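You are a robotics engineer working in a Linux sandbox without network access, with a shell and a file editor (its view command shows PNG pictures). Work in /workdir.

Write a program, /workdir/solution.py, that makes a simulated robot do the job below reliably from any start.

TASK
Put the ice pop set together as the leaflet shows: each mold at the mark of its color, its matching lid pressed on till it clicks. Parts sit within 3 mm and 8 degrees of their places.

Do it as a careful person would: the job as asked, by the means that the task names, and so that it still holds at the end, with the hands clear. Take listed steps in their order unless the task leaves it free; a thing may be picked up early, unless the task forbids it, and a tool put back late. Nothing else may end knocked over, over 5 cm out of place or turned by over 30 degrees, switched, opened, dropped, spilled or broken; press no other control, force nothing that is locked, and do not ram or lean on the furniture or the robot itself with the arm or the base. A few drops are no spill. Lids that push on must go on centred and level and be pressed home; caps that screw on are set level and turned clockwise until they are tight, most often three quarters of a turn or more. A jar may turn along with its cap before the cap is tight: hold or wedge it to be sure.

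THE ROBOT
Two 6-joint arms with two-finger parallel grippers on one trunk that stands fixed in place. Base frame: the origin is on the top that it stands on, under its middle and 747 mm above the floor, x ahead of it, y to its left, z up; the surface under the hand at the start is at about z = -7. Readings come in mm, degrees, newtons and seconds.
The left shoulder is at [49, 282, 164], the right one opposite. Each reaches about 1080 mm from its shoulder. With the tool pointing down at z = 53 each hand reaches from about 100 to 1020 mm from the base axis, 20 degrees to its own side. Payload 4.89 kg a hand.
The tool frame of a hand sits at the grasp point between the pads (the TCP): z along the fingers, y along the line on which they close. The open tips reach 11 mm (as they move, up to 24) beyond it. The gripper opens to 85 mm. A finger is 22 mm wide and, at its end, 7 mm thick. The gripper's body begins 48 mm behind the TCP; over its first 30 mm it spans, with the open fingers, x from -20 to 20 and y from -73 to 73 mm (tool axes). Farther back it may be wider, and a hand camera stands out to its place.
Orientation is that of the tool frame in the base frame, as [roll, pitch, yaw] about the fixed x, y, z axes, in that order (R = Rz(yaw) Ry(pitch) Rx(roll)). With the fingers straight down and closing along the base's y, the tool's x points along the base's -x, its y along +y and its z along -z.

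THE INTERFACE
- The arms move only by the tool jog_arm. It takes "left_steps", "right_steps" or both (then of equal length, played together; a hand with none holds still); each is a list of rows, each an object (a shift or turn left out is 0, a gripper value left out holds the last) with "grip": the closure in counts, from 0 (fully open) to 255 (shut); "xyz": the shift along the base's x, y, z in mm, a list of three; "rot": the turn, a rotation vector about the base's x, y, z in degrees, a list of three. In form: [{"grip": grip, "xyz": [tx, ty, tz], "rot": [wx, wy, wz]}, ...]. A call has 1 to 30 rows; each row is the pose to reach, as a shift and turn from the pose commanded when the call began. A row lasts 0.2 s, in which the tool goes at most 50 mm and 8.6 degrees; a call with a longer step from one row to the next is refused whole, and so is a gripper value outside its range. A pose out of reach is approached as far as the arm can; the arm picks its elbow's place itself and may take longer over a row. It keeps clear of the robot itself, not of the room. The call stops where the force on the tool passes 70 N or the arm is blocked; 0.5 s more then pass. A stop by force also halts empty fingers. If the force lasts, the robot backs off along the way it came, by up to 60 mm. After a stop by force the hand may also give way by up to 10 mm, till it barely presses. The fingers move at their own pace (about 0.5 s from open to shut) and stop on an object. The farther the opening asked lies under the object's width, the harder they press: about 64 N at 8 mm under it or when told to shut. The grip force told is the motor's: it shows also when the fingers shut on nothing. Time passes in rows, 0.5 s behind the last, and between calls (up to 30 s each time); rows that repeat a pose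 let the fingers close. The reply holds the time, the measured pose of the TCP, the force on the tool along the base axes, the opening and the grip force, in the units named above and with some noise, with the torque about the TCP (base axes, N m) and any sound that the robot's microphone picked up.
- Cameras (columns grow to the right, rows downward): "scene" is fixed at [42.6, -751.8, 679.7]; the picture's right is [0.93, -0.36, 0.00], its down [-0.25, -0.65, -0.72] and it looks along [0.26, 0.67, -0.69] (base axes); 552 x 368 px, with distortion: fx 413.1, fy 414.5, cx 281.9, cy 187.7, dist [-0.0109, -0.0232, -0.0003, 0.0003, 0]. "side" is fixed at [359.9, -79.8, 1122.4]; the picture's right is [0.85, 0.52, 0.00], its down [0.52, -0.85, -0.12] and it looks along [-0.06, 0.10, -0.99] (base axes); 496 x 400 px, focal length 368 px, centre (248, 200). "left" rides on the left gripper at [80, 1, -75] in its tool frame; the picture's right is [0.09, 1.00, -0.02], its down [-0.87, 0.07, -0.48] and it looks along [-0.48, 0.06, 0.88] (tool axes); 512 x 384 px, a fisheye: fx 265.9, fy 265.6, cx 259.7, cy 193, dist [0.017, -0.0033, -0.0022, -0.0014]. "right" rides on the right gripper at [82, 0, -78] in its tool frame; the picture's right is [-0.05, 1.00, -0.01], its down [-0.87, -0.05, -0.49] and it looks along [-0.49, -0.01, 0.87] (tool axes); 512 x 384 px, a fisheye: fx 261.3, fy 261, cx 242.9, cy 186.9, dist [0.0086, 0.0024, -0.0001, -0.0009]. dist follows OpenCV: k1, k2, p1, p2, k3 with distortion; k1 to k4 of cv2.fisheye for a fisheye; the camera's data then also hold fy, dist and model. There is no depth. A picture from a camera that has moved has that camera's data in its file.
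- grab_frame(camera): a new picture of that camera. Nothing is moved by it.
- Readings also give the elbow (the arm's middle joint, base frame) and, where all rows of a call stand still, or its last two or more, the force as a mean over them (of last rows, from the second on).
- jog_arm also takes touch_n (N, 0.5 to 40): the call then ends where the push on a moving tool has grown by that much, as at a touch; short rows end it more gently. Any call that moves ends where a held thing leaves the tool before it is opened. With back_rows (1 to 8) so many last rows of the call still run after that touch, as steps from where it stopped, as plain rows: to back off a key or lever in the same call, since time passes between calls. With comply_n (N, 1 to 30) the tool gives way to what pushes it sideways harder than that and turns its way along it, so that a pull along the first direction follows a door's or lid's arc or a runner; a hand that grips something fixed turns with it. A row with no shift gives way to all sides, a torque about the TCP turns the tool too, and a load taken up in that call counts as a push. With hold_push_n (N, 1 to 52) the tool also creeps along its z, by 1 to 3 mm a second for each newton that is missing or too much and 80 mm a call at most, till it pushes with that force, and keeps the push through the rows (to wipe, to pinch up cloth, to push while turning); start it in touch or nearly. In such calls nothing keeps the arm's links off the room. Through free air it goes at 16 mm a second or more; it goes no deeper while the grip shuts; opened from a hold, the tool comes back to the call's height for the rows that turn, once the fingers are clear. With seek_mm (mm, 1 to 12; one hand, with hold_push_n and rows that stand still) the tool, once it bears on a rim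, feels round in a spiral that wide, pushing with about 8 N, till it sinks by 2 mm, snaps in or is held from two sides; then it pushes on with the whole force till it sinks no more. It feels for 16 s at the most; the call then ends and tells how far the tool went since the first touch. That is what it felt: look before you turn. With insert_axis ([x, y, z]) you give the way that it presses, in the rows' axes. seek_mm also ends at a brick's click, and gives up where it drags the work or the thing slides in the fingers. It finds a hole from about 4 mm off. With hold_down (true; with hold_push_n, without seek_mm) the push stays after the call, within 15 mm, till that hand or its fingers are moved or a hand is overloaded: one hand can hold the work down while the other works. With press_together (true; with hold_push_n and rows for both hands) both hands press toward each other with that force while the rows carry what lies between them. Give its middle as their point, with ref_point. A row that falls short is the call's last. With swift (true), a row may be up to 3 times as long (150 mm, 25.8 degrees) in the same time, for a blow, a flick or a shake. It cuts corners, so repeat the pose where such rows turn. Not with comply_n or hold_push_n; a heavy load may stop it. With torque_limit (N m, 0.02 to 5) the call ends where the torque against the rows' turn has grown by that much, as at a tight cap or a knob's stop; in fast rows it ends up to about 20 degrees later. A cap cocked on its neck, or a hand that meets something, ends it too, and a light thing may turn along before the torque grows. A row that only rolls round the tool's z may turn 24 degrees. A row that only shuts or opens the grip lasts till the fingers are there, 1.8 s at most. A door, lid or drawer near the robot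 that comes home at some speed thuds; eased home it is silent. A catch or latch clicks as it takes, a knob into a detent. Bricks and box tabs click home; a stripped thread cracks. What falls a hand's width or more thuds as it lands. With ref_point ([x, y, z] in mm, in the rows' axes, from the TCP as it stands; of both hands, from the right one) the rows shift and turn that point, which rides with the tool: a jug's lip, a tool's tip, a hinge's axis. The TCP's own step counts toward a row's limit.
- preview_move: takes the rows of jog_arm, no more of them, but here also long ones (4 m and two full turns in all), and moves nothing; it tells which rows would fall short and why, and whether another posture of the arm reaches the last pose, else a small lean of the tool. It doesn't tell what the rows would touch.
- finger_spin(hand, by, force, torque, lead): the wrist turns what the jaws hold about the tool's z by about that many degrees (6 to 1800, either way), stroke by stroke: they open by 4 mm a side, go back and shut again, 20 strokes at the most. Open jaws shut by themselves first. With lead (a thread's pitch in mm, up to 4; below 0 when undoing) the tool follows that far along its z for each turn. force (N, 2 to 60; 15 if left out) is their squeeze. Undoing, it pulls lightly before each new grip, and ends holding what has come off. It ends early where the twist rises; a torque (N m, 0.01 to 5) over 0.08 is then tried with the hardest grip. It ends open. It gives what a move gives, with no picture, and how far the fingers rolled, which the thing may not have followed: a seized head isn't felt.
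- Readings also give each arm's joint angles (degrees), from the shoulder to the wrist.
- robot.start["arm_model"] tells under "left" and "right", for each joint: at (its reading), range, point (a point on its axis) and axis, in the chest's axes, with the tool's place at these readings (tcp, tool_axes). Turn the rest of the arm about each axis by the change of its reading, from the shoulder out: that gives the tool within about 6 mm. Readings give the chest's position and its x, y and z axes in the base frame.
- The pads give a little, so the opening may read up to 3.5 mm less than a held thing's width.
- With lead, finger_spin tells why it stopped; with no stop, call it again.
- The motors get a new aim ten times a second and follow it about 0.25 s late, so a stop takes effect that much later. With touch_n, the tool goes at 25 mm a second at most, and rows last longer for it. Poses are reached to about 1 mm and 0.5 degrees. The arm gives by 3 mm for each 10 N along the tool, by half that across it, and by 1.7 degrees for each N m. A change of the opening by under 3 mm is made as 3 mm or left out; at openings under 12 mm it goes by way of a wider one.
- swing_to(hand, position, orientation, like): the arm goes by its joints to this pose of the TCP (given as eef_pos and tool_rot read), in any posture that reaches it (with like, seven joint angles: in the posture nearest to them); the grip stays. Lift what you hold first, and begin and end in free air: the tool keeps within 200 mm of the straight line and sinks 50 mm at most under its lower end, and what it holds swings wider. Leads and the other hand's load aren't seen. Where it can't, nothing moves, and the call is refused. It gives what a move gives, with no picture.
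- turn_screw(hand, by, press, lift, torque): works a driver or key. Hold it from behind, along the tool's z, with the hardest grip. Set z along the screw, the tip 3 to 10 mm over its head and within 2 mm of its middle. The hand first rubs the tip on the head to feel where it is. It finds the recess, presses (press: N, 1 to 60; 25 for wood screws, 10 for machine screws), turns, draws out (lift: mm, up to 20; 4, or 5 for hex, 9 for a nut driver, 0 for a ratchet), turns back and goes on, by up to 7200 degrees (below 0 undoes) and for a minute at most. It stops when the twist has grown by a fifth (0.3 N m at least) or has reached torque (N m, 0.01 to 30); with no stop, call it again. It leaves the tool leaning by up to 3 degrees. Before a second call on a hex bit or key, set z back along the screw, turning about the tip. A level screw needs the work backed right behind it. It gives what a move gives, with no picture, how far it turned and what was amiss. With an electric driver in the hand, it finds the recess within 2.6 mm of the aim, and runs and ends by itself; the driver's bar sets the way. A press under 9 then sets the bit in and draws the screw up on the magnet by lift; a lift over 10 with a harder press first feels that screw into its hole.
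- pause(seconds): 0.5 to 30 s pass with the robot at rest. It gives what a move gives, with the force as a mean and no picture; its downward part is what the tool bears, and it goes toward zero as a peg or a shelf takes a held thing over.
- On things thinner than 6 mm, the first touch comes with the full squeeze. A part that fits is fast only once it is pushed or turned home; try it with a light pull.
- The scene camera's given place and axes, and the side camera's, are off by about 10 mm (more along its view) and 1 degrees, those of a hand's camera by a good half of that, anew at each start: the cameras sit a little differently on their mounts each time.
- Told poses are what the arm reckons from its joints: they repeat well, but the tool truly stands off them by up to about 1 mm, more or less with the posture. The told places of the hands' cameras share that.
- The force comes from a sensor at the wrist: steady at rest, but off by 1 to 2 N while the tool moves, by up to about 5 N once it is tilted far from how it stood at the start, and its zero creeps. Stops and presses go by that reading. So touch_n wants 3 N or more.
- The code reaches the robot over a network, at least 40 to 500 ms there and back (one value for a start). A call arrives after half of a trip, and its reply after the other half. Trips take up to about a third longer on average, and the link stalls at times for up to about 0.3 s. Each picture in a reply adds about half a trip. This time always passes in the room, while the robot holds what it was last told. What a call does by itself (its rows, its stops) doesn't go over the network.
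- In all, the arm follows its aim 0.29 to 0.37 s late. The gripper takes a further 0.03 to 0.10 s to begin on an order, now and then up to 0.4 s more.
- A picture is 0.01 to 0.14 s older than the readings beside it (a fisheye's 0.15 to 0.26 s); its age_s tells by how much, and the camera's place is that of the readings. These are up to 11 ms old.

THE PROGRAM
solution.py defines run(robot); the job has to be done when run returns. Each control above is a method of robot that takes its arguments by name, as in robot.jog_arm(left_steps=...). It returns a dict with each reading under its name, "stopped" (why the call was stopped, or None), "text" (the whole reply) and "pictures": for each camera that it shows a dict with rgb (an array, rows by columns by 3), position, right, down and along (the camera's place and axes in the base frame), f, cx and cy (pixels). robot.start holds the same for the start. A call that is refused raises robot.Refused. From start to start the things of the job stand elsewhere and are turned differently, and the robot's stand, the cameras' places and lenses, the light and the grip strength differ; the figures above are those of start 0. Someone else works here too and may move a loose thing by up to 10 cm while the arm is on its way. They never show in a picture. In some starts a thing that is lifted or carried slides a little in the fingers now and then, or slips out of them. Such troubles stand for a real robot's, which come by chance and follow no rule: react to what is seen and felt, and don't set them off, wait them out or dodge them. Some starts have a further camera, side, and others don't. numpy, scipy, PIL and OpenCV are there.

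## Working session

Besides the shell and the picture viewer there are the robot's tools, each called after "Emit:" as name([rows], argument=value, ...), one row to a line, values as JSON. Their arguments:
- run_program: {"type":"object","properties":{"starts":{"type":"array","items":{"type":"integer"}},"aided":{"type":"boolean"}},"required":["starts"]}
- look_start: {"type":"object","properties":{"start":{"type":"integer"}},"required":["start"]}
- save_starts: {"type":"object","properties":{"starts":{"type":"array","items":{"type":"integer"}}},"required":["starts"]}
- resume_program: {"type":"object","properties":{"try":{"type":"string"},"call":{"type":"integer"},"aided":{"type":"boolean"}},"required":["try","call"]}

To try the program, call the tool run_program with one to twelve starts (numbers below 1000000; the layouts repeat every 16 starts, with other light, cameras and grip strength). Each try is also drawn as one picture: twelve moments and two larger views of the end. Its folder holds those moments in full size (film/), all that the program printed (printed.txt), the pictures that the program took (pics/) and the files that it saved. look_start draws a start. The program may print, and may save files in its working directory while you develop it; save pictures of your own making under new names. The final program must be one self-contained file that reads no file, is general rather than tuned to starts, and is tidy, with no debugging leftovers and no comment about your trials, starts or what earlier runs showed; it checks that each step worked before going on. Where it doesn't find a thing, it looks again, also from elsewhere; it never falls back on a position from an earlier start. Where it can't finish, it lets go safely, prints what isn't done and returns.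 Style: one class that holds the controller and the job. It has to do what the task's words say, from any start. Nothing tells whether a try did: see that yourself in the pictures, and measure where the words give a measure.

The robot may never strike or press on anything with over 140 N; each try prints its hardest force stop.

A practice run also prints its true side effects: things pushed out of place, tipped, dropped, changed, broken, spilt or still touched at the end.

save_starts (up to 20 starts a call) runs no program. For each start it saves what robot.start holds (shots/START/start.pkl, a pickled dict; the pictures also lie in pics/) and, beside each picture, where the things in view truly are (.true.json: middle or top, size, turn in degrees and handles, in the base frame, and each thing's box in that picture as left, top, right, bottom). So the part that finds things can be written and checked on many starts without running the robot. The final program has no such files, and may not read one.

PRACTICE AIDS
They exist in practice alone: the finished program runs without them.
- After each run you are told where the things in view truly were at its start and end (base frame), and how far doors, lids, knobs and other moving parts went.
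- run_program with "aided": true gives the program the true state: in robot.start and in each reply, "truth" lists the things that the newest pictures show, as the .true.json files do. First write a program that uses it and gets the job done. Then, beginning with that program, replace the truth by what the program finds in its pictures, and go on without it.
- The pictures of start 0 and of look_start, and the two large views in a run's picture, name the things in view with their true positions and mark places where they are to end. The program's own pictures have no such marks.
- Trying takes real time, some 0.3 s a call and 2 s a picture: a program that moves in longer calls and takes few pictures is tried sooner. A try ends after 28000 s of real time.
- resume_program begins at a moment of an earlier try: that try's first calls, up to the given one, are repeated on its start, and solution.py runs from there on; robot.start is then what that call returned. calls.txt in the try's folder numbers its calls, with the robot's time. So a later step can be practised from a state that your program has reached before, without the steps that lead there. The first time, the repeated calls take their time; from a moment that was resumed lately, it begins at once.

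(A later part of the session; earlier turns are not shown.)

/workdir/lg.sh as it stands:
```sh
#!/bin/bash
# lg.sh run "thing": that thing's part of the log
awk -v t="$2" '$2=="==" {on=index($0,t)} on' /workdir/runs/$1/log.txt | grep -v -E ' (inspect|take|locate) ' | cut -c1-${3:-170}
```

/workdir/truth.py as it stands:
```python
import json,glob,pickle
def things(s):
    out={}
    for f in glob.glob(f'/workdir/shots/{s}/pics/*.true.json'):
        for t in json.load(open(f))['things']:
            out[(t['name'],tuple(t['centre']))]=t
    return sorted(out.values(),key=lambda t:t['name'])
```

```bash
cd /workdir && python3 - <<'EOF'
import truth,numpy as np
for s in [1613, 1629, 1645, 1661, 1677, 1693, 1709, 1725, 1741, 1757, 1773, 1789, 1602, 1618, 1634, 1650, 1666, 1614, 1630, 1646]:
    print(s,[(*np.round(t['centre']).astype(int).tolist(),round(t['tilt'])) for t in truth.things(s) if t['name']=='stick lid'])
EOF
sed -n '/^124 /,/^130 /p' runs/025_start81/log.txt; sed -n 126,132p runs/025_start81/calls.txt; ./lg.sh 025_start68 "green lid" | sed -n '12,40p'
```

```text
1613 [(331, -617, 16, 106), (420, -277, 16, 106), (303, -314, 56, 0), (233, -448, 56, 3), (553, -323, 16, 106), (238, -313, 56, 0)]
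1629 [(287, -593, 16, 106), (416, -276, 16, 106), (303, -314, 56, 0), (233, -447, 56, 2), (550, -329, 16, 106), (238, -313, 56, 0)]
1645 [(404, -657, 1, 87), (417, -276, 16, 106), (303, -314, 56, 0), (233, -447, 56, 2), (551, -328, 16, 106), (238, -313, 56, 0)]
1661 [(360, -648, -4, 0), (416, -276, 16, 106), (303, -314, 56, 0), (233, -447, 56, 3), (551, -329, 16, 106), (238, -313, 56, 0)]
1677 [(386, -621, 16, 106), (416, -275, 16, 106), (303, -314, 56, 0), (233, -447, 56, 2), (552, -327, 16, 106), (239, -313, 56, 0)]
1693 [(340, -656, 1, 87), (415, -275, 16, 106), (303, -314, 56, 0), (233, -447, 56, 3), (551, -328, 16, 106), (238, -313, 56, 0)]
1709 [(363, -656, 1, 87), (419, -277, 16, 106), (303, -314, 56, 0), (233, -447, 56, 3), (552, -325, 16, 106), (239, -313, 56, 0)]
1725 [(287, -611, 16, 110), (416, -276, 16, 106), (303, -314, 56, 0), (233, -447, 56, 3), (550, -329, 16, 106), (238, -313, 56, 0)]
1741 [(333, -552, 16, 106), (418, -277, 16, 106), (303, -314, 56, 0), (233, -447, 56, 2), (552, -325, 16, 106), (238, -313, 56, 0)]
1757 [(283, -630, 16, 106), (416, -276, 16, 106), (303, -314, 56, 0), (233, -447, 56, 3), (552, -326, 16, 106), (239, -313, 56, 0)]
1773 [(430, -600, 16, 106), (416, -275, 16, 106), (303, -314, 56, 0), (233, -447, 56, 3), (551, -329, 16, 106), (239, -313, 56, 0)]
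1789 [(307, -628, 16, 106), (416, -276, 16, 106), (303, -314, 56, 0), (233, -447, 56, 3), (551, -328, 16, 106), (238, -313, 56, 0)]
1602 [(322, -448, 15, 106), (474, -244, 15, 106), (234, -177, 15, 106), (35, -166, 15, 106), (384, -459, 15, 106), (295, -237, 54, 0)]
1618 [(350, -420, 15, 106), (443, -250, 15, 106), (260, -174, 25, 112), (36, -165, 15, 106), (382, -457, 15, 106), (295, -237, 54, 0)]
1634 [(350, -390, 25, 112), (480, -325, 15, 106), (255, -175, 25, 112), (33, -168, 15, 106), (381, -455, 15, 106), (295, -237, 54, 0)]
1650 [(334, -389, 25, 111), (502, -215, 15, 106), (219, -141, 15, 106), (36, -165, 15, 106), (384, -458, 15, 106), (295, -237, 54, 0)]
1666 [(345, -400, 15, 106), (456, -229, 15, 106), (231, -152, 15, 106), (36, -166, 15, 106), (380, -456, 15, 106), (295, -237, 54, 0)]
1614 [(335, -544, 17, 106), (561, -391, 17, 106), (328, -273, 55, 0), (244, -390, 55, 2), (444, -482, 17, 106), (267, -264, 55, 0)]
1630 [(336, -544, 17, 106), (561, -389, 17, 106), (328, -273, 55, 0), (244, -390, 55, 2), (444, -483, 17, 106), (267, -264, 55, 0)]
1646 [(337, -546, 17, 106), (561, -388, 17, 106), (328, -273, 55, 0), (244, -391, 55, 3), (443, -485, 17, 106), (267, -264, 55, 0)]
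124 pick white frame
128   fit pick white frame score 1.00 seen 0.75 moved 0.2 0.0 err 0.7 0.2
128 take right white frame  
129   touch take {'step': 6, 'touch_n': 4} [ 0.6  0.3 10.1]
130 !! error in take the right hand hasn't got hold of the white frame
126 196.7 s jog_arm
127 197.8 s pause
128 197.9 s grab_frame
129 201.3 s jog_arm
130 203.0 s jog_arm
131 206.1 s jog_arm
132 210.3 s jog_arm
641   fit measure_held green lid score 0.09 seen 1.00 moved 1.2 0.4 err 42.3 58.7
641   fit measure_held green lid score 0.53 seen 0.96 moved 4.9 4.5 err 12.7 54.3
641   fit measure_held green lid score 0.57 seen 0.99 moved 4.8 3.3 err 11.8 58.6
641   fit measure_held green lid score 0.34 seen 1.00 moved 3.6 0.9 err 17.1 68.6
641   fit measure_held green lid score 0.83 seen 0.93 moved 1.3 6.1 err 8.3 54.0
641   fit measure_held green lid score 0.20 seen 1.00 moved 2.3 0.1 err 23.6 78.7
641   fit measure_held green lid score 0.51 seen 0.88 moved 3.6 6.1 err 5.9 46.0
641   fit measure_held green lid score 0.13 seen 1.00 moved 1.3 0.3 err 31.0 91.4
641   fit measure_held green lid score 0.45 seen 0.75 moved 3.3 2.9 err 11.1 39.0
641   fit hand_over green lid score 0.73 seen 0.93 moved 0.0 0.0 err 8.2 54.0
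647   width 11.6 want 11.8 cost 0.0 75.6 [2.1, 0.3, 1.0]
653   fit measure_held green lid score 0.90 seen 0.59 moved 1.0 0.3 err 7.7 54.5
653 set_in left 
661   fit sight_seat white frame score 0.98 seen 0.71 moved 0.8 0.4 err 0.3 0.6
661   fit sight_seat white frame score 0.98 seen 0.70 moved 0.2 0.1 err 0.9 0.2
661   fit sight_seat white frame score 0.97 seen 0.72 moved 0.1 0.0 err 0.8 0.3
661   fit measure_held green lid score 0.93 seen 0.64 moved 0.2 0.2 err 0.6 0.7
669   touch set_in {'step': 2, 'touch_n': 5} [ 0.1 -1.1 13.7]
670   push 12 4 [274.2  91.4 123.7] [-2.8, 1.2, 8.1]
670 finish left
671   push 15 None [274.3  90.6 123.5] [-3.1, 2.3, 14.0]
672 !! snap None [-4.9, 4.9, 27.7] [2.0, -0.9, -1.5]
672   push 28 None [274.3  90.7 122.6] [-4.9, 4.9, 27.7]
673   push None None [274.2  90.8 122.7] [-1.2, -1.9, 7.8]
674   push None None [274.1  90.9 122.7] [-0.3, -1.8, 5.2]
675   push None None [274.   90.9 122.7] [-0.1, -0.3, 0.1]
```

Emit:
run_program(starts=[1661,1645,1693,1725,1634], aided=true)

```text
start 1661: the program ran to its end; ended at 1833 s after 865 calls; force stops 0; side effects: none; picture: runs/027_start1661/film.png
truly, at the start (base frame, mm): ice pop stand middle [233.0, -58.0, 33.0], turned -121.0 degrees; mold frame middle [478.0, -61.0, 17.0], turned -99.0 degrees; ice pop mold middle [303.0, 186.0, 12.0], turned 87.0 degrees; ice pop mold middle [489.0, 147.0, 12.0], turned -62.0 degrees; ice pop mold middle [204.0, 311.0, 12.0], turned -98.0 degrees; ice pop mold middle [487.0, 384.0, 12.0], turned -104.0 degrees; ice pop mold middle [524.0, 260.0, 12.0], turned 94.0 degrees; ice pop mold middle [335.0, 262.0, 12.0], turned -84.0 degrees; stick lid middle [360.0, -648.0, -4.0], turned 65.0 degrees; stick lid middle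 [416.0, -276.0, 16.0], turned 67.0 degrees; stick lid middle [303.0, -314.0, 56.0], turned 89.0 degrees; stick lid middle [233.0, -447.0, 56.0], turned -49.0 degrees; stick lid middle [551.0, -329.0, 16.0], turned 156.0 degrees; stick lid middle [238.0, -313.0, 56.0], turned 89.0 degrees; ice pop set leaflet middle [700.0, -55.0, 129.0], turned -94.0 degrees
truly, at the end (base frame, mm): ice pop stand middle [233.0, -58.0, 33.0], turned -122.0 degrees; mold frame middle [233.0, -58.0, 79.0], turned -122.0 degrees; ice pop mold middle [242.0, 21.0, 53.0], turned 58.0 degrees; ice pop mold middle [204.0, -42.0, 53.0], turned 58.0 degrees; ice pop mold middle [167.0, -103.0, 53.0], turned 58.0 degrees; ice pop mold middle [299.0, -14.0, 53.0], turned 58.0 degrees; ice pop mold middle [261.0, -75.0, 53.0], turned 58.0 degrees; ice pop mold middle [223.0, -138.0, 53.0], turned 58.0 degrees; stick lid middle [242.0, 21.0, 91.0], turned -121.0 degrees; stick lid middle [204.0, -42.0, 91.0], turned 58.0 degrees; stick lid middle [167.0, -103.0, 91.0], turned -122.0 degrees; stick lid middle [299.0, -14.0, 91.0], turned -122.0 degrees; stick lid middle [261.0, -75.0, 91.0], turned -122.0 degrees; stick lid middle [223.0, -138.0, 91.0], turned 59.0 degrees; drying block middle [302.0, -359.0, 26.0], turned -91.0 degrees
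orange lid: the orange lid has slid in the left hand
The set is put together.

start 1645: the program ran to its end; ended at 1733 s after 932 calls; force stops 0; side effects: none; picture: runs/027_start1645/film.png
truly, at the start (base frame, mm): ice pop stand middle [233.0, -58.0, 33.0], turned -121.0 degrees; mold frame middle [478.0, -61.0, 17.0], turned -99.0 degrees; ice pop mold middle [303.0, 186.0, 12.0], turned 87.0 degrees; ice pop mold middle [489.0, 147.0, 12.0], turned -62.0 degrees; ice pop mold middle [204.0, 311.0, 12.0], turned -98.0 degrees; ice pop mold middle [487.0, 384.0, 12.0], turned -104.0 degrees; ice pop mold middle [524.0, 260.0, 12.0], turned 94.0 degrees; ice pop mold middle [335.0, 262.0, 12.0], turned -84.0 degrees; stick lid middle [404.0, -657.0, 1.0], turned -176.0 degrees; stick lid middle [417.0, -276.0, 16.0], turned 67.0 degrees; stick lid middle [303.0, -314.0, 56.0], turned 89.0 degrees; stick lid middle [233.0, -447.0, 56.0], turned -48.0 degrees; stick lid middle [551.0, -328.0, 16.0], turned 156.0 degrees; stick lid middle [238.0, -313.0, 56.0], turned 89.0 degrees; ice pop set leaflet middle [700.0, -55.0, 129.0], turned -94.0 degrees; drying block middle [302.0, -359.0, 26.0], turned -91.0 degrees
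truly, at the end (base frame, mm): ice pop stand middle [232.0, -58.0, 33.0], turned -122.0 degrees; mold frame middle [232.0, -57.0, 79.0], turned -122.0 degrees; ice pop mold middle [242.0, 22.0, 53.0], turned 58.0 degrees; ice pop mold middle [204.0, -41.0, 53.0], turned 58.0 degrees; ice pop mold middle [165.0, -101.0, 53.0], turned 58.0 degrees; ice pop mold middle [299.0, -12.0, 53.0], turned 58.0 degrees; ice pop mold middle [260.0, -75.0, 53.0], turned 58.0 degrees; ice pop mold middle [221.0, -137.0, 53.0], turned 59.0 degrees; stick lid middle [242.0, 22.0, 91.0], turned 58.0 degrees; stick lid middle [204.0, -41.0, 91.0], turned 58.0 degrees; stick lid middle [165.0, -101.0, 91.0], turned 58.0 degrees; stick lid middle [299.0, -12.0, 91.0], turned -121.0 degrees; stick lid middle [260.0, -75.0, 91.0], turned -121.0 degrees; stick lid middle [221.0, -137.0, 91.0], turned 60.0 degrees; drying block middle [302.0, -359.0, 26.0], turned -91.0 degrees
purple mold: the purple mold has slipped from the right hand
not seated green lid
The set is put together.

start 1693: the program ran to its end; ended at 1708 s after 910 calls; force stops 0; side effects: none; picture: runs/027_start1693/film.png
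truly, at the start (base frame, mm): ice pop stand middle [233.0, -58.0, 33.0], turned -121.0 degrees; mold frame middle [478.0, -61.0, 17.0], turned -99.0 degrees; ice pop mold middle [303.0, 186.0, 12.0], turned 87.0 degrees; ice pop mold middle [489.0, 147.0, 12.0], turned -62.0 degrees; ice pop mold middle [204.0, 311.0, 12.0], turned -98.0 degrees; ice pop mold middle [487.0, 384.0, 12.0], turned -104.0 degrees; ice pop mold middle [524.0, 260.0, 12.0], turned 94.0 degrees; ice pop mold middle [335.0, 262.0, 12.0], turned -84.0 degrees; stick lid middle [340.0, -656.0, 1.0], turned -7.0 degrees; stick lid middle [415.0, -275.0, 16.0], turned 68.0 degrees; stick lid middle [303.0, -314.0, 56.0], turned 89.0 degrees; stick lid middle [233.0, -447.0, 56.0], turned -49.0 degrees; stick lid middle [551.0, -328.0, 16.0], turned 156.0 degrees; stick lid middle [238.0, -313.0, 56.0], turned 89.0 degrees; ice pop set leaflet middle [700.0, -55.0, 129.0], turned -94.0 degrees; drying block middle [302.0, -359.0, 26.0], turned -91.0 degrees
truly, at the end (base frame, mm): ice pop stand middle [237.0, -57.0, 33.0], turned -121.0 degrees; mold frame middle [237.0, -57.0, 79.0], turned 59.0 degrees; ice pop mold middle [228.0, -136.0, 53.0], turned 59.0 degrees; ice pop mold middle [266.0, -74.0, 53.0], turned 59.0 degrees; ice pop mold middle [303.0, -11.0, 53.0], turned 59.0 degrees; ice pop mold middle [171.0, -102.0, 53.0], turned 59.0 degrees; ice pop mold middle [208.0, -39.0, 53.0], turned 59.0 degrees; ice pop mold middle [246.0, 22.0, 53.0], turned 59.0 degrees; stick lid middle [228.0, -136.0, 91.0], turned -121.0 degrees; stick lid middle [266.0, -74.0, 91.0], turned 59.0 degrees; stick lid middle [303.0, -11.0, 91.0], turned -121.0 degrees; stick lid middle [171.0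, -102.0, 91.0], turned -120.0 degrees; stick lid middle [208.0, -39.0, 91.0], turned -121.0 degrees; stick lid middle [246.0, 22.0, 91.0], turned 59.0 degrees; drying block middle [302.0, -359.0, 26.0], turned -91.0 degrees
white frame: the white frame has slipped from the right hand
not seated green lid
The set is put together.

start 1725: the program ran to its end; ended at 1604 s after 894 calls; force stops 0; side effects: none; picture: runs/027_start1725/film.png
truly, at the start (base frame, mm): ice pop stand middle [233.0, -58.0, 33.0], turned -121.0 degrees; mold frame middle [478.0, -61.0, 17.0], turned -99.0 degrees; ice pop mold middle [303.0, 186.0, 12.0], turned 87.0 degrees; ice pop mold middle [489.0, 147.0, 12.0], turned -62.0 degrees; ice pop mold middle [204.0, 311.0, 12.0], turned -98.0 degrees; ice pop mold middle [487.0, 384.0, 12.0], turned -104.0 degrees; ice pop mold middle [524.0, 260.0, 12.0], turned 94.0 degrees; ice pop mold middle [335.0, 262.0, 12.0], turned -84.0 degrees; stick lid middle [287.0, -611.0, 16.0], turned 32.0 degrees; stick lid middle [416.0, -276.0, 16.0], turned 67.0 degrees; stick lid middle [303.0, -314.0, 56.0], turned 89.0 degrees; stick lid middle [233.0, -447.0, 56.0], turned -49.0 degrees; stick lid middle [550.0, -329.0, 16.0], turned 156.0 degrees; stick lid middle [238.0, -313.0, 56.0], turned 89.0 degrees; ice pop set leaflet middle [700.0, -55.0, 129.0], turned -94.0 degrees; drying block middle [302.0, -359.0, 26.0], turned -91.0 degrees
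truly, at the end (base frame, mm): ice pop stand middle [237.0, -60.0, 33.0], turned -124.0 degrees; mold frame middle [236.0, -60.0, 79.0], turned -124.0 degrees; ice pop mold middle [249.0, 18.0, 53.0], turned 56.0 degrees; ice pop mold middle [208.0, -43.0, 53.0], turned -123.0 degrees; ice pop mold middle [168.0, -102.0, 53.0], turned 57.0 degrees; ice pop mold middle [304.0, -17.0, 53.0], turned 56.0 degrees; ice pop mold middle [263.0, -77.0, 53.0], turned 56.0 degrees; ice pop mold middle [223.0, -138.0, 53.0], turned 57.0 degrees; stick lid middle [249.0, 18.0, 91.0], turned -124.0 degrees; stick lid middle [208.0, -43.0, 91.0], turned 57.0 degrees; stick lid middle [168.0, -102.0, 91.0], turned 56.0 degrees; stick lid middle [304.0, -17.0, 91.0], turned -124.0 degrees; stick lid middle [263.0, -77.0, 91.0], turned -123.0 degrees; stick lid middle [223.0, -138.0, 91.0], turned 57.0 degrees; drying block middle [302.0, -359.0, 26.0], turned -91.0 degrees
orange mold: the orange mold has slipped from the left hand
The set is put together.

start 1634: the program ran to its end; ended at 2129 s after 952 calls; force stops 0; side effects: none; picture: runs/027_start1634/film.png
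truly, at the start (base frame, mm): ice pop stand middle [205.0, 33.0, 32.0], turned -3.0 degrees; mold frame middle [448.0, -75.0, 16.0], turned -77.0 degrees; ice pop mold middle [272.0, 322.0, 11.0], turned -133.0 degrees; ice pop mold middle [447.0, 137.0, 11.0], turned -88.0 degrees; ice pop mold middle [334.0, 425.0, 11.0], turned -90.0 degrees; ice pop mold middle [543.0, 395.0, 11.0], turned -74.0 degrees; ice pop mold middle [216.0, 236.0, 11.0], turned -115.0 degrees; ice pop mold middle [417.0, 296.0, 11.0], turned -79.0 degrees; stick lid middle [350.0, -390.0, 25.0], turned 57.0 degrees; stick lid middle [480.0, -325.0, 15.0], turned -64.0 degrees; stick lid middle [255.0, -175.0, 25.0], turned -70.0 degrees; stick lid middle [33.0, -168.0, 15.0], turned 133.0 degrees; stick lid middle [381.0, -455.0, 15.0], turned 53.0 degrees; stick lid middle [295.0, -237.0, 54.0], turned 88.0 degrees; ice pop set leaflet middle [667.0, -95.0, 131.0], turned -97.0 degrees; drying block middle [293.0, -282.0, 25.0], turned -92.0 degrees
truly, at the end (base frame, mm): ice pop stand middle [206.0, 33.0, 32.0], turned -4.0 degrees; mold frame middle [206.0, 34.0, 77.0], turned 176.0 degrees; ice pop mold middle [278.0, 62.0, 51.0], turned -4.0 degrees; ice pop mold middle [208.0, 65.0, 51.0], turned -4.0 degrees; ice pop mold middle [138.0, 70.0, 51.0], turned -4.0 degrees; ice pop mold middle [274.0, -2.0, 51.0], turned -4.0 degrees; ice pop mold middle [205.0, 2.0, 51.0], turned 177.0 degrees; ice pop mold middle [134.0, 7.0, 51.0], turned -3.0 degrees; stick lid middle [278.0, 62.0, 88.0], turned 176.0 degrees; stick lid middle [208.0, 65.0, 88.0], turned 177.0 degrees; stick lid middle [138.0, 70.0, 88.0], turned 177.0 degrees; stick lid middle [274.0, -2.0, 88.0],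 turned -3.0 degrees; stick lid middle [205.0, 2.0, 88.0], turned 177.0 degrees; stick lid middle [134.0, 7.0, 88.0], turned -4.0 degrees
orange mold: the orange mold has slipped from the left hand
blue lid: the blue lid has slipped from the left hand
The set is put together.
```

```bash
cd /workdir && cat build.sh && ./build.sh && wc solution.py && python3 -c "import ast;ast.parse(open('solution.py').read())" && grep -n -i "truth\|open(\|save\|debug\|start [0-9]" solution.py | head
```

```text
#!/bin/bash
# build.sh [test file]: concatenates the sources
cd /workdir
if [ -n "$1" ]; then cat src/[1-8][0-9]_*.py src/dev.py src/$1 > solution.py; else cat src/[1-9][0-9]_*.py > solution.py; fi
cat src/[1-8][0-9]_*.py src/dev.py > lib.py
python3 -m py_compile solution.py
 1633 10106 84710 solution.py
```

```bash
cd /workdir && cat src/10_head.py src/20_arm.py
```

```text
"""Put the ice pop set together: the frame on the stand, then the molds, then the lids.

Things are found by fitting their outlines to pictures of the hand cameras, which are first
calibrated on the frame's marks. A lying part is picked up by one hand and passed to the other,
which takes it by its upper end and sets it in from above.

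Poses are 4 x 4 matrices, lengths are in mm and angles in degrees.
"""
from functools import lru_cache, partial
from itertools import chain, combinations, islice, product
from types import SimpleNamespace

import cv2
import numpy as np
from scipy.optimize import least_squares
from scipy.spatial import ConvexHull
from scipy.spatial.distance import cdist
from scipy.spatial.transform import Rotation

X, Y, Z = np.eye(3)


# ---------------------------------------------------------------- geometry

def shift(offset):
    pose = np.eye(4)
    pose[:3, 3] = offset
    return pose


def turn(vector):
    pose = np.eye(4)
    pose[:3, :3] = cv2.Rodrigues(np.radians(np.asarray(vector, float)))[0]
    return pose


def pose_of(axes, position):
    pose = shift(position)
    pose[:3, :3] = axes
    return pose


def inverse(pose):
    return pose_of(pose[:3, :3].T, -pose[:3, 3] @ pose[:3, :3])


def apply(pose, points):
    return np.asarray(points) @ pose[:3, :3].T + pose[:3, 3]


def length(vectors):
    return np.linalg.norm(vectors, axis=-1)


def unit(vectors):
    return vectors / (length(vectors)[..., None] + 1e-12)


def difference(start, end):
    """The shift and the rotation vector, in base axes, from one pose to another."""
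    rotation = Rotation.from_matrix(end[:3, :3] @ start[:3, :3].T)
    return end[:3, 3] - start[:3, 3], rotation.as_rotvec(degrees=True)


def straight(start, end, step=40.0, swing=7.0):
    """Poses on the straight way from start (left out) to end."""
    offset, vector = difference(start, end)
    count = int(max(length(offset) / step, length(vector) / swing)) + 1
    return [pose_of((turn(vector * part) @ start)[:3, :3], start[:3, 3] + offset * part)
            for part in np.arange(1, count + 1) / count]


def ring(width, depth, radius, z, at=(0, 0)):
    """Corner points of a level rounded rectangle."""
    angles = np.radians(np.add.outer([0, 90, 180, 270], np.linspace(0, 90, 5))).ravel()
    x = np.repeat([1, -1, -1, 1], 5) * (width / 2 - radius) + radius * np.cos(angles)
    y = np.repeat([1, 1, -1, -1], 5) * (depth / 2 - radius) + radius * np.sin(angles)
    return np.c_[x + at[0], y + at[1], np.full(20, float(z))]


def prism(width, depth, radius, bottom, top, at=(0, 0)):
    return np.r_[ring(width, depth, radius, bottom, at), ring(width, depth, radius, top, at)]


def rod(start, end, radius):
    """Spheres (x, y, z, radius) that fill a rod."""
    start, end = np.asarray(start, float), np.asarray(end, float)
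    count = int(length(end - start) / radius) + 2
    spheres = np.full((count, 4), float(radius))
    spheres[:, :3] = start + np.outer(np.arange(count) / (count - 1), end - start)
    return spheres


def moved(pose, spheres):
    return np.c_[apply(pose, spheres[:, :3]), spheres[:, 3]]


def grown(spheres, margin):
    return spheres + [0, 0, 0, margin]


def sphere_gap(some, others):
    return (cdist(some[:, :3], others[:, :3]) - some[:, 3:] - others[:, 3]).min()


def in_boxes(boxes, points):
    """The points in the axes of each box."""
    return (points - boxes.centre[:, None]) @ boxes.axes


def box_gap(spheres, boxes):
    outside = np.maximum(np.abs(in_boxes(boxes, spheres[:, :3])) - boxes.half[:, None], 0)
    return (length(outside) - spheres[:, 3]).min(initial=np.inf)


def screened(boxes, eye, points):
    """Which points lie behind a box."""
    start = in_boxes(boxes, eye[None])
    course = in_boxes(boxes, points) - start + 1e-9
    cuts = (np.multiply.outer([-1, 1], boxes.half[:, None]) - start) / course
    enter, leave = cuts.min(0).max(-1), cuts.max(0).min(-1)
    return ((enter < leave) & (enter < 0.985) & (leave > 0)).any(0)


# ---------------------------------------------------------------- the set, at its nominal size

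STEPS = [("mold", ("purple", "blue", "green")), ("mold", ("yellow", "orange", "red")),
         ("lid", ("purple", "blue", "green")), ("lid", ("yellow", "orange", "red"))]
COLORS = STEPS[0][1] + STEPS[1][1]

# The range of hue, and the saturation from which a pixel begins to count as the color.
PAINT = {"red": (-32, 11, 0.19), "orange": (12, 37, 0.19), "yellow": (39, 72, 0.19),
         "green": (85, 150, 0.11), "teal": (155, 200, 0.17), "blue": (204, 246, 0.17),
         "purple": (250, 312, 0.12), "wood": (24, 50, 0.19)}

SLOTS = np.array([[x, y, 0.0] for y in (-1, 1) for x in (-1, 0, 1)])
MARKS, HOLES = SLOTS * [70, 61, 0], SLOTS * [70, 32, 0]
POSTS = list(product((-109, 109), (-59, 59)))
FRAME_ON_TABLE, FRAME_ON_STAND = 19.7, 79.7  # heights of its top face, which holds its origin
FLANGE, RIM = 69.0, 86.0                     # heights on a mold
PLUG, PLATE = 49.0, 55.0                     # heights of their undersides on a lid
BLOCK_HEIGHT = 58.0
LEAFLET_SLOPE = 55.0
DRAWINGS = np.array([[-150.0, 92, 160], [50, 29, 45]])  # of the leaflet's first and last step

# Every shape is a list of convex pieces.
SHAPES = {
    "mold": [np.r_[ring(36, 18, 4, 0), prism(48, 28.4, 9, FLANGE, RIM)],
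             prism(56, 36, 12.5, FLANGE, 71.3)],
    "lid": [prism(12, 3.5, 1, 0, PLUG), prism(41, 22, 6.5, PLUG, PLATE),
            prism(54, 34, 11, PLATE, 57.5), prism(24, 11, 4.5, 57.5, 96.5)],
    "frame": [prism(242, 142, 15, -7, -0.3)] + [prism(6, 50, 2, 0, 20, (x, 0)) for x in (-117, 117)]
             + [prism(18, 18, 9, -FRAME_ON_TABLE, -7, at) for at in POSTS],
    "stand": [prism(252, 152, 20, 0, 14.5)] + [prism(15.7, 15.7, 7.8, 3, 59.5, at) for at in POSTS]
             + [np.r_[prism(9.4, 9.4, 4.7, 59.5, 69.5, at), ring(6.4, 6.4, 3.2, 71.5, at)]
                for at in POSTS],
    "block": [prism(156, 180, 9, 0, BLOCK_HEIGHT)],
    "leaflet": [prism(470, 355, 1, -60, 0, (0, 175))],
}
TOPS = {"mold": [prism(48, 28.4, 9, FLANGE, RIM), SHAPES["mold"][1]], "lid": SHAPES["lid"][1:]}
MOLD_FACES = ConvexHull(SHAPES["mold"][0]).equations

# The height on a thing at which the middle of its silhouette lies.
MIDDLES = {"mold": 47.0, "lid": 57.0, "frame": 0.0, "stand": 12.0, "block": 42.0}

# The height on a thing at which it bears on its seat.
BEARINGS = {"mold": FLANGE, "lid": PLATE, "frame": 0.0}

# How far it may seem to be off its seat: sideways, in height and in angle.
SEAT_TOLERANCES = {"mold": (4, 3.5, 7), "lid": (5, 6.5, 9), "frame": (7, 4, 2.2)}

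# The ways in which a thing rests: its tilt and the height of its middle above the table.
RESTS = {
    "mold": [(83.5 * X, 14.6), (81.7 * Y, 24.8), (0 * X, 47.0), (180 * X, 39.0)],
    "lid": [(106 * X, 16.5), (111 * Y, 25.4), (74.5 * X, 16.9), (0 * X, 66.0)],
    "frame": [(0 * X, FRAME_ON_TABLE)],
    "stand": [(0 * X, 12.0)],
    "block": [(0 * X, 42.0)],
}
TILTS = [0 * X, 180 * X] + [angle * axis for angle in (35, 75, 105, 145) for axis in (X, Y)]

# Where a part can be gripped across: the height on it, its widths along x and y, and a cost.
WAISTS = {"mold": [(38, (45.3, 25.8), 0), (24, (42.6, 23.7), 3), (54, (47.6, 28.0), 6)],
          "lid": [(25, (12.0, 3.5), 0), (13, (12.0, 3.5), 3), (53, (54.0, 34.0), 8),
                  (78, (24.0, 12.0), 8), (90, (24.0, 12.0), 13)]}

# From above: the height of the finger tips on a thing, its width there and the opening to spare.
TOP_GRASPS = {"mold": (73.0, 28.4, 16), "lid": (59.5, 12.0, 22), "frame": (-13.0, 34.5, 14)}

# How far a fit may stray from its first guess: along and about x, y and z.
RESTING = (30, 30, 1.5, 1.5, 1.5, 30)
LEVEL = (30, 30, 1, 0.05, 0.05, 30)
FREE = (30, 30, 30, 25, 25, 25)
GRIPPED = (4, 0.7, 4, 2, 5, 2)
SEATED = (4, 4, 4, 4, 4, 4)
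UNMOVED = (3, 3, 0.2, 0.2, 0.2, 3)
CENTRED = (0.1, 2, 0.1, 0.05, 0.05, 0.05)
SIGHT = 640.0  # no outline is trusted from farther off

# How a thing may have moved between the pads, in the tool's axes.
SLIPS = ([shift(offset) for offset in (0 * Z, 9 * Z, 9 * X, -9 * X, 19 * Z, 30 * Z)]
         + [turn(angle * X) for angle in (11, -11)]
         + [turn(angle * Y) for angle in (12, -12, 25, -25, 40, -40)])

# ---------------------------------------------------------------- the robot

HANDS = ("left", "right")
SIDE = {"left": 1, "right": -1}
OTHER = {"left": "right", "right": "left"}
UPPER_ARM, FOREARM, WRIST_OFFSET, WRIST_LINK, TOOL_LENGTH = 425.0, 392.0, 134.0, 100.0, 242.0
DOWN = turn(180 * Y)
APPROACH = 66.0  # length of the straight way into a grasp
HOVER = 105.0    # of that down into a seat
CRUISE = 130.0   # height above the table at which the hands travel
STROKE = 50.0    # length of a push
RELEASE = 12.0   # the fingers open by this much to let go
WIDE_OPEN = 85.3
MEETINGS = [(440, 0, 130), (400, 0, 190), (440, 100, 150), (440, -100, 150), (350, 0, 250)]
TRUNK = np.concatenate([rod((0, 0, 10), (0, 0, 36), 61), rod((-5, 0, 100), (-170, 0, 900), 28),
                        [[-80, 0, 105, 42]], *(rod((-60, y, 99), (62, y, 99), 13) for y in (-17, 0, 17))])


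def tip_reach(opening):
    """How far the finger tips stand beyond the TCP."""
    return np.sqrt(57.15 ** 2 - (opening / 2 - 5.3) ** 2) - 32.4


@lru_cache(maxsize=None)
def gripper_spheres(opening):
    tip, half = tip_reach(opening), opening / 2
    rods = [rod((x, half + 3.5, tip - 3), (x, half + 3.5, tip - 8), 3.6) for x in (-8, -3, 3, 8)]
    for x in (-1, 1):
        rods += [rod((5 * x, half + 7, tip - 12), (5 * x, half + 7, tip - 38), 7),
                 rod((10 * x, half + 8, tip - 46), (10 * x, 13, -77), 10),
                 rod((5 * x, half + 24, tip - 51), (5 * x, 55 + half / 6, -63 - half * 0.57), 11)]
    finger = np.concatenate(rods)
    return np.r_[finger, finger * [1, -1, 1, 1], rod((0, -18, -76), (0, 18, -76), 29),
                 rod((0, 0, -115), (0, 0, -150), 41), rod((-36, 0, -94), (-36, 0, -106), 25),
                 rod((45, 0, -118), (70, 0, -104), 10), [[82, 0, -97, 22]]]


# ---------------------------------------------------------------- pictures

def project(view, points):
    """Pixels of points in a hand camera's fisheye picture."""
    local = apply(inverse(view.pose), points)
    radius = np.hypot(local[..., 0], local[..., 1]) + 1e-9
    angle = np.arctan2(radius, local[..., 2])
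    stretch = angle * np.polyval(view.lens, np.minimum(angle, 1.4) ** 2) / radius
    return local[..., :2] * stretch[..., None] * view.focal + view.centre


def at_height(view, pixel, z):
    """The point at that height which a pixel shows."""
    flat = (np.asarray(pixel) - view.centre) / view.focal
    angle = length(flat)
    for _ in range(4):
        angle = length(flat) / np.polyval(view.lens, angle ** 2)
    ray = view.pose[:3, :3] @ np.r_[unit(flat) * np.sin(angle), np.cos(angle)]
    return view.pose[:3, 3] + ray * (z - view.pose[2, 3]) / min(ray[2], -0.05)


def crossings(blobs):
    """Pairs of blobs whose rays meet, each with the point at which they do."""
    for pair in combinations(blobs, 2):
        eyes = np.array([blob.view.pose[:3, 3] for blob in pair])
        rays = unit([blob.point for blob in pair] - eyes)
        depths = np.linalg.lstsq(rays.T * [1, -1], eyes[1] - eyes[0], rcond=None)[0]
        ends = eyes + rays * depths[:, None]
        if depths.min() > 80 and length(np.cross(*rays)) > 0.2 and length(ends[1] - ends[0]) < 15:
            yield pair, ends.mean(0)


def sample(image, pixels):
    return cv2.remap(image, pixels.astype(np.float32), None, cv2.INTER_LINEAR)


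def likeness(hsv, color):
    """From 0 to 1, how much pixels look like the color. Near wood's hue, plastic must be richer."""
    hue, saturation, value = np.moveaxis(hsv, -1, 0)
    low, high, pale = PAINT[color]
    off = np.abs((hue - (low + high) / 2 + 180) % 360 - 180) - (high - low) / 2
    if color != "wood":
        pale = pale + 0.25 * np.exp(-((hue - 35) / 10) ** 2)
    return (np.clip(0.5 - off / 5, 0, 1) * np.clip((saturation - pale) / 0.2, 0, 1)
            * np.clip((saturation * value - 0.03) / 0.05, 0, 1))


def tint(hsv, color):
    """How far pixels lean toward the color. This also tells on faces that gloss makes pale."""
    hue, saturation, value = np.moveaxis(hsv, -1, 0)
    return saturation * np.cos(np.radians(hue - np.mean(PAINT[color][:2]))) * np.minimum(4 * value, 1)


def outline(pieces, eye, spacing):
    """Points on the silhouette of convex pieces, with outward normals and their pieces' numbers."""
    ahead = np.concatenate(pieces).mean(0) - eye
    across = unit(np.cross(ahead, [0.3, 0.5, 0.8]))
    basis = np.array([across, np.cross(unit(ahead), across), ahead / (ahead @ ahead)]).T

    def flatten(points):
        local = (points - eye) @ basis
        return local[:, :2] / np.maximum(local[:, 2:], 0.05)

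    hulls = [piece[cv2.convexHull(flatten(piece).astype(np.float32), returnPoints=False)[:, 0]]
             for piece in pieces]
    points, tangents, numbers = [], [], []
    for number, hull in enumerate(hulls):
        edges = np.roll(hull, -1, 0) - hull
        spans = length(flatten(hull + edges) - flatten(hull)) + 1e-9
        ends = np.cumsum(spans)
        stations = np.arange(spacing / 2, ends[-1], spacing)
        k = np.searchsorted(ends, stations)
        points.append(hull[k] + edges[k] * (1 - (ends[k] - stations) / spans[k])[:, None])
        tangents.append(edges[k])
        numbers.append(np.full(len(k), number))
    points, tangents, numbers = map(np.concatenate, (points, tangents, numbers))
    flat, keep = flatten(points), np.ones(len(points), bool)
    for number, corners in enumerate(map(flatten, hulls)):
        outward = unit(np.roll(corners, -1, 0) - corners)[:, ::-1] * [1, -1]
        keep &= (numbers == number) | ((flat @ outward.T - (corners * outward).sum(1)).max(1) > 0.8)
    return points[keep], unit(np.cross(tangents, points - eye))[keep], numbers[keep]


def silhouette(view, pieces, pose):
    """The pixels that convex pieces cover."""
    mask = np.zeros(view.raw.shape[:2], np.uint8)
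    for piece in pieces:
        corners = np.round(8 * project(view, apply(pose, piece))).astype(np.int32)
        cv2.fillConvexPoly(mask, cv2.convexHull(corners), 1, shift=3)
    return mask


def glancing(eye, points):
    """Which rays meet a mold, or more so its foot, at so flat an angle that gloss hides its color."""
    slopes = unit(points - eye) @ MOLD_FACES[:, :3].T
    depths = np.where(slopes < 0, (MOLD_FACES @ np.r_[eye, 1]) / (np.abs(slopes) + 1e-9), -np.inf)
    met = depths.argmax(1)
    return slopes[np.arange(len(points)), met] > np.where(MOLD_FACES[met, 2] < -0.9, -0.55, -0.24)


class IcePopJob:
    """Controller and job. A step that goes wrong raises RuntimeError and is tried again."""

    def __init__(self, robot):
        self.robot = robot
        self.reading = robot.start
        self.rng = np.random.default_rng(0)
        model = robot.start["arm_model"]
        self.shoulder = {hand: np.add(robot.start["chest position"], model[hand]["point"][0])
< truncated lines 351-373 >
...False, seated=False, clicked=False,
                               troubles=0)

    def twin(self, thing):
        """A mold's lid, or a lid's mold."""
        return self.parts.get(("lid" if thing.kind == "mold" else "mold", thing.color))

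    def base(self, thing):
        return self.stand if thing is self.frame else self.frame

    def pieces(self, thing, pose=None):
        """A thing's pieces, without what is sunk in a hole when it stands at this pose."""
        pose = thing.pose if pose is None else pose
        sunk = thing.seated or (thing.kind == "lid" and thing.in_tool is None and pose[2, 2] > 0.95)
        shapes = TOPS if sunk and thing.kind in TOPS else SHAPES
        return [piece * (1 if thing is self.leaflet else self.scale) for piece in shapes[thing.kind]]

    def middle(self, thing):
        """The middle of a thing, in its own axes."""
        return MIDDLES[thing.kind] * self.scale * Z

    def spheres(self, thing):
        """Spheres on a thing, in its own axes."""
        rods = [rod(a, b, 6) for piece in self.pieces(thing)
                for a, b in combinations(np.r_[piece[2:20:5], piece[-18::5]], 2)]
        return np.unique(np.round(np.concatenate(rods) / 6) * 6, axis=0)

    def obstacles(self, *without):
        """Boxes round all things but those named and those held."""
        left_out = [*without, *self.held.values()]
        boxes = self.boxes(thing for thing in self.things
                           if not any(thing is other for other in left_out))
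        boxes.centre[boxes.axes[:, 2, 2] > 0.95] += self.headroom * Z
        return boxes

    def boxes(self, things):
        """Boxes round the pieces of those things whose poses are known."""
        rows = [(apply(thing.pose, (piece.min(0) + piece.max(0)) / 2), thing.pose[:3, :3],
                 np.ptp(piece, axis=0) / 2)
                for thing in things if thing is not None and thing.pose is not None
                for piece in self.pieces(thing)]
        return SimpleNamespace(centre=np.reshape([row[0] for row in rows], (-1, 3)),
                               axes=np.reshape([row[1] for row in rows], (-1, 3, 3)),
                               half=np.reshape([row[2] for row in rows], (-1, 3)))

    def relocate(self, thing, pose):
        """Note a thing's new pose. The stand and all that is seated on it move as one."""
        change = pose @ inverse(thing.pose)
        for other in self.things:
            if other is thing or (thing.seated and other.seated):
                other.pose = change @ other.pose

    # ------------------------------------------------------------ the arms' model

    def tool(self, hand):
        rotation = Rotation.from_euler("xyz", self.reading[f"{hand}_tool_rot"], degrees=True)
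        return pose_of(rotation.as_matrix(), self.reading[f"{hand}_eef_pos"])

    def joints(self, hand):
        return np.delete(self.reading[f"{hand}_joint angles"], 2)

    def opening(self, hand):
        return self.reading[f"{hand}_width"]

    def linkage(self, hand, joints):
        """The tool's pose at these joint angles, the elbow, the wrist and the arm's inward axis."""
        side = SIDE[hand]
        heading = turn(-side * joints[0] * Z)
        inward = -side * heading[:3, 1]
        elbow = self.shoulder[hand] + UPPER_ARM * (heading @ turn(joints[1] * Y))[:3, 2]
        wrist = elbow + FOREARM * (heading @ turn((joints[1] + joints[2]) * Y))[:3, 2]
        tool = (shift(wrist + WRIST_OFFSET * inward) @ heading
                @ turn((joints[1] + joints[2] - joints[3]) * Y) @ shift(WRIST_LINK * X)
                @ turn(side * (joints[4] - 90) * X) @ turn(side * joints[5] * Z)
                @ DOWN @ shift(TOOL_LENGTH * Z))
        return tool, elbow, wrist, inward

    def solve(self, hand, tool):
        """The joint angles for a pose of the tool, or None if it is out of reach."""
        side = SIDE[hand]
        centre = apply(tool, -TOOL_LENGTH * Z) - self.shoulder[hand]
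        radius = length(centre[:2])
        if radius < WRIST_OFFSET + 30:
            return None
        heading = np.degrees(np.arctan2(centre[1], centre[0])
                             + side * np.arcsin(WRIST_OFFSET / radius))
        local = turn(-heading * Z) @ tool @ DOWN
        pitch, roll = np.arctan2(local[0, 2], local[2, 2]), np.arcsin(np.clip(-local[1, 2], -1, 1))
        out = np.sqrt(radius ** 2 - WRIST_OFFSET ** 2) - WRIST_LINK * np.cos(pitch)
        up = centre[2] + WRIST_LINK * np.sin(pitch)
        cosine = (out ** 2 + up ** 2 - UPPER_ARM ** 2 - FOREARM ** 2) / (2 * UPPER_ARM * FOREARM)
        if not -0.97 < cosine < 0.93 or abs(roll) > np.radians(72):
            return None
        bend = np.arccos(cosine)
        lean = np.arctan2(out, up) - np.arctan2(FOREARM * np.sin(bend), UPPER_ARM + FOREARM * cosine)
        joints = np.r_[-side * heading, np.degrees(
            [lean, bend, lean + bend - pitch, np.pi / 2 + side * roll,
             side * np.arctan2(local[1, 0], local[1, 1])])]
        low, high = self.limits[hand].T
        return joints if np.all((joints >= low) & (joints <= high)) else None

    def body(self, hand, joints=None, opening=None, load=None):
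        """The arm as groups of spheres; what isn't given is as it is now."""
        joints = self.joints(hand) if joints is None else joints
        opening = self.opening(hand) if opening is None else opening
        tool, elbow, wrist, inward = self.linkage(hand, joints)
        shoulder, centre = self.shoulder[hand], apply(tool, -TOOL_LENGTH * Z)
        foot = rod(shoulder - 150 * Z, shoulder, 66)
        upper = np.r_[rod(shoulder + 60 * inward, shoulder + 150 * inward, 66),
                      rod(shoulder + 138 * inward, elbow + 138 * inward, 54)]
        fore = np.r_[rod(elbow + 20 * inward, elbow + 150 * inward, 62), rod(elbow, wrist, 46)]
        head = np.r_[rod(wrist, wrist + WRIST_OFFSET * inward, 43),
                     rod(1.3 * (wrist + WRIST_OFFSET * inward) - 0.3 * centre, centre, 43),
                     rod(apply(tool, -275 * Z), apply(tool, -180 * Z), 43)]
        gripper = moved(tool, gripper_spheres(round(opening)))
        if load is not None:
            gripper = np.r_[gripper, moved(tool, load)]
        links = np.r_[foot, upper, fore, head]
        return SimpleNamespace(foot=foot, upper=upper, fore=fore, head=head, gripper=gripper,
                               whole=np.r_[links, gripper], padded=np.r_[grown(links, 25), gripper])

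    def load(self, hand):
        """Spheres on what the hand holds, in the tool's axes."""
        thing = self.held[hand]
        return None if thing is None else moved(thing.in_tool, self.spheres(thing))

    def clearance(self, arm, other, boxes):
        """The least room between an arm and the things, the table, the other arm and itself."""
        outer = np.r_[grown(np.r_[arm.fore, arm.head], 8), arm.gripper]
        return min(box_gap(np.r_[outer, arm.upper], boxes), sphere_gap(outer, TRUNK),
                   sphere_gap(grown(np.r_[arm.upper, arm.fore, arm.head], 25), other.whole),
                   sphere_gap(arm.gripper, other.padded),
                   sphere_gap(np.r_[arm.head, arm.gripper], grown(np.r_[arm.foot, arm.upper], 25)),
                   sphere_gap(arm.gripper, arm.fore),
                   5 * (outer[:, 2] - outer[:, 3] - self.table).min(),
                   *(((point - outer[:, :3]) @ outward - outer[:, 3]).min()
                     for point, outward in self.bounds.values()))

    def room_at(self, hand, tool, other, boxes, opening=None, load=None):
        joints = self.solve(hand, tool)
        if joints is None:
            return -np.inf
        return self.clearance(self.body(hand, joints, opening, load), other, boxes)

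    def route(self, hand, goal):
        """Poses of the tool along a free way to the goal, or None."""
        start, end = self.joints(hand), self.solve(hand, goal)
        if end is None:
            return None
        other, boxes, load = self.body(OTHER[hand]), self.obstacles(), self.load(hand)
        ends = [self.tool(hand), goal]

        def room(joints):
            return self.clearance(self.body(hand, joints, load=load), other, boxes)

        def way(corners, margin, slope):
            poses = []
            for a, b in zip(corners, corners[1:]):
                for joints in np.linspace(a, b, int(np.abs((b - a) / [2, 2, 2, 4, 4, 6]).max()) + 2)[1:]:
                    poses.append(self.linkage(hand, joints)[0])
                    wanted = min(gap - 1.5 + slope * length(poses[-1][:3, 3] - pose[:3, 3])
                                 for gap, pose in zip(end_gaps, ends))
                    if room(joints) < min(wanted, margin):
                        return None
            return poses

        end_gaps = [room(start), room(end)]
        lifts = sorted(product((0, 50, 110, 190), repeat=2), key=sum)
        if length((ends[1] - ends[0])[:2, 3]) > 60:
            lowest = [(self.body(hand, joints, load=load).gripper @ [0, 0, 1, -1]).min()
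                      for joints in (start, end)]
            lifts = [*(np.maximum(self.table + CRUISE - np.array(lowest), 0) + lifts[:6]), *lifts]
        for care, attempt in product(((25, 0.15), (10, 0.04)), range(120)):
            over = [shift(lift * Z) @ pose for lift, pose in zip(lifts[attempt % len(lifts)], ends)]
            corners = [self.solve(hand, pose) for pose in over]
            corners = [joints for joints in corners if joints is not None]
            if attempt >= len(lifts):
                shares = np.repeat(self.rng.random(4), [1, 3, 1, 1])
                spread = self.rng.uniform(0.3, 1.2) * np.array([20, 15, 20, 25, 20, 50])
                detour = self.rng.normal(start + shares * (end - start), spread)
                if self.solve(hand, self.linkage(hand, detour)[0]) is None or abs(detour[5]) > 170:
                    continue
                corners.insert(len(corners) // 2, detour)
            poses = way([start, *corners, end], *care)
            if poses:
                return poses
        return None

    # ------------------------------------------------------------ moving

    def take_reading(self, reading):
        """Keep a reply, and keep track of clicks and of what the hands hold."""
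        self.reading = reading
        click = any(sound in str(reading.get("heard")) for sound in ("snap", "click"))
        for hand, thing in self.held.items():
            if thing is not None:
                thing.clicked |= click and thing.kind == "lid"
                self.check_grip(hand, thing)

    def check_grip(self, hand, thing):
        """Fingers that have closed further hold a thing by its thin side now, or have lost it."""
        if self.opening(hand) < thing.width - 5:
            roll = np.degrees(np.arctan2(thing.in_tool[1, 1], thing.in_tool[1, 0])) % 180 - 90
            thing.in_tool, thing.width = thing.in_tool @ turn(roll * Z), self.opening(hand)
        thing.pose = self.tool(hand) @ thing.in_tool
        if self.opening(hand) < 1.2:
            self.held[hand], thing.in_tool, thing.merit, thing.fallen = None, None, 0.0, True
            thing.pose[2, 3] += self.table + 25 - apply(thing.pose, self.middle(thing))[2]
            raise RuntimeError(f"the {thing.name} has slipped from the {hand} hand")

    def jog(self, hand, rows, **options):
        """One call of jog_arm. Returns why it was stopped, or None."""
        try:
            self.take_reading(self.robot.jog_arm(**{f"{hand}_steps": rows}, **options))
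        except self.robot.Refused as refusal:
            raise RuntimeError(f"a move was refused: {refusal}") from refusal
        return self.reading["stopped"]

    def follow(self, hand, poses, step=40.0, **options):
        """Lead the tool through the poses. Returns why it was stopped, or None."""
        fine = [pose for a, b in zip([self.tool(hand), *poses], poses)
                for pose in straight(a, b, step / 5, 1.4)]
        stations = [self.tool(hand)]
        for pose in fine:
            offset, vector = difference(stations[-1], pose)
            if length(offset) > 0.8 * step or length(vector) > 6 or pose is fine[-1]:
                stations.append(pose)
        for first in range(0, len(stations) - 1, 29):
            steps = [difference(stations[first], pose) for pose in stations[first + 1:first + 30]]
            rows = [{"xyz": offset.tolist(), "rot": vector.tolist()} for offset, vector in steps]
            stopped = self.jog(hand, rows + rows[-1:], **options)
            if stopped:
                return stopped
        return None

    def arrive(self, hand, poses, **options):
        stopped = self.follow(hand, poses, **options)
        offset, vector = difference(self.tool(hand), poses[-1])
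        if stopped or length(offset) > 6 or length(vector) > 3:
            raise RuntimeError(f"the {hand} hand fell short: {stopped or 'no room for the arm'}")

    def travel(self, hand, goal):
        poses = self.route(hand, goal)
        if poses is None:
            raise RuntimeError(f"the {hand} hand finds no free way")
        self.arrive(hand, poses)

    def trim(self, hand, goal):
        """Take out what a move has missed."""
        for _ in range(3):
            offset, vector = difference(self.tool(hand), goal)
            if length(offset) < 0.3 and length(vector) < 0.2:
                return
            self.arrive(hand, [goal], step=15)

    def set_opening(self, hand, opening):
        self.jog(hand, [{"grip": int(np.clip(round(255 * (1 - opening / WIDE_OPEN)), 0, 255))}])

    def back_off(self):
        """Raise a hand that has been left in a tight spot."""
        for hand in HANDS:
            other, boxes, load = self.body(OTHER[hand]), self.obstacles(), self.load(hand)
            tools = [shift(up * Z) @ self.tool(hand) for up in (0, 50, 100)]
            best = np.argmax([min(self.room_at(hand, tool, other, boxes, load=load), 3) for tool in tools])
            if best:
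                self.follow(hand, [tools[best]], step=6, touch_n=8)

    def parking(self, hand):
        """A pose at which an arm is out of the other's way."""
        boxes = self.obstacles()
        for x, y in ((400, 400), (370, 340), (340, 285))[0 if self.surveyed else 2:]:
            goal = shift([x, y * SIDE[hand], 460 if self.held[hand] is None else 220]) @ DOWN
            if self.room_at(hand, goal, SimpleNamespace(whole=TRUNK, padded=TRUNK), boxes) > 25:
                break
        return goal

    def parked(self, hand):
        return self.body(hand, self.solve(hand, self.parking(hand)))

    def park(self, hand):
        """Take an arm out of the way. The other one goes first if it hems this one in."""
        goal = self.parking(hand)
        if length(self.tool(hand)[:3, 3] - goal[:3, 3]) > 10:
            if self.route(hand, goal) is None:
                self.travel(OTHER[hand], self.parking(OTHER[hand]))
            self.travel(hand, goal)
```

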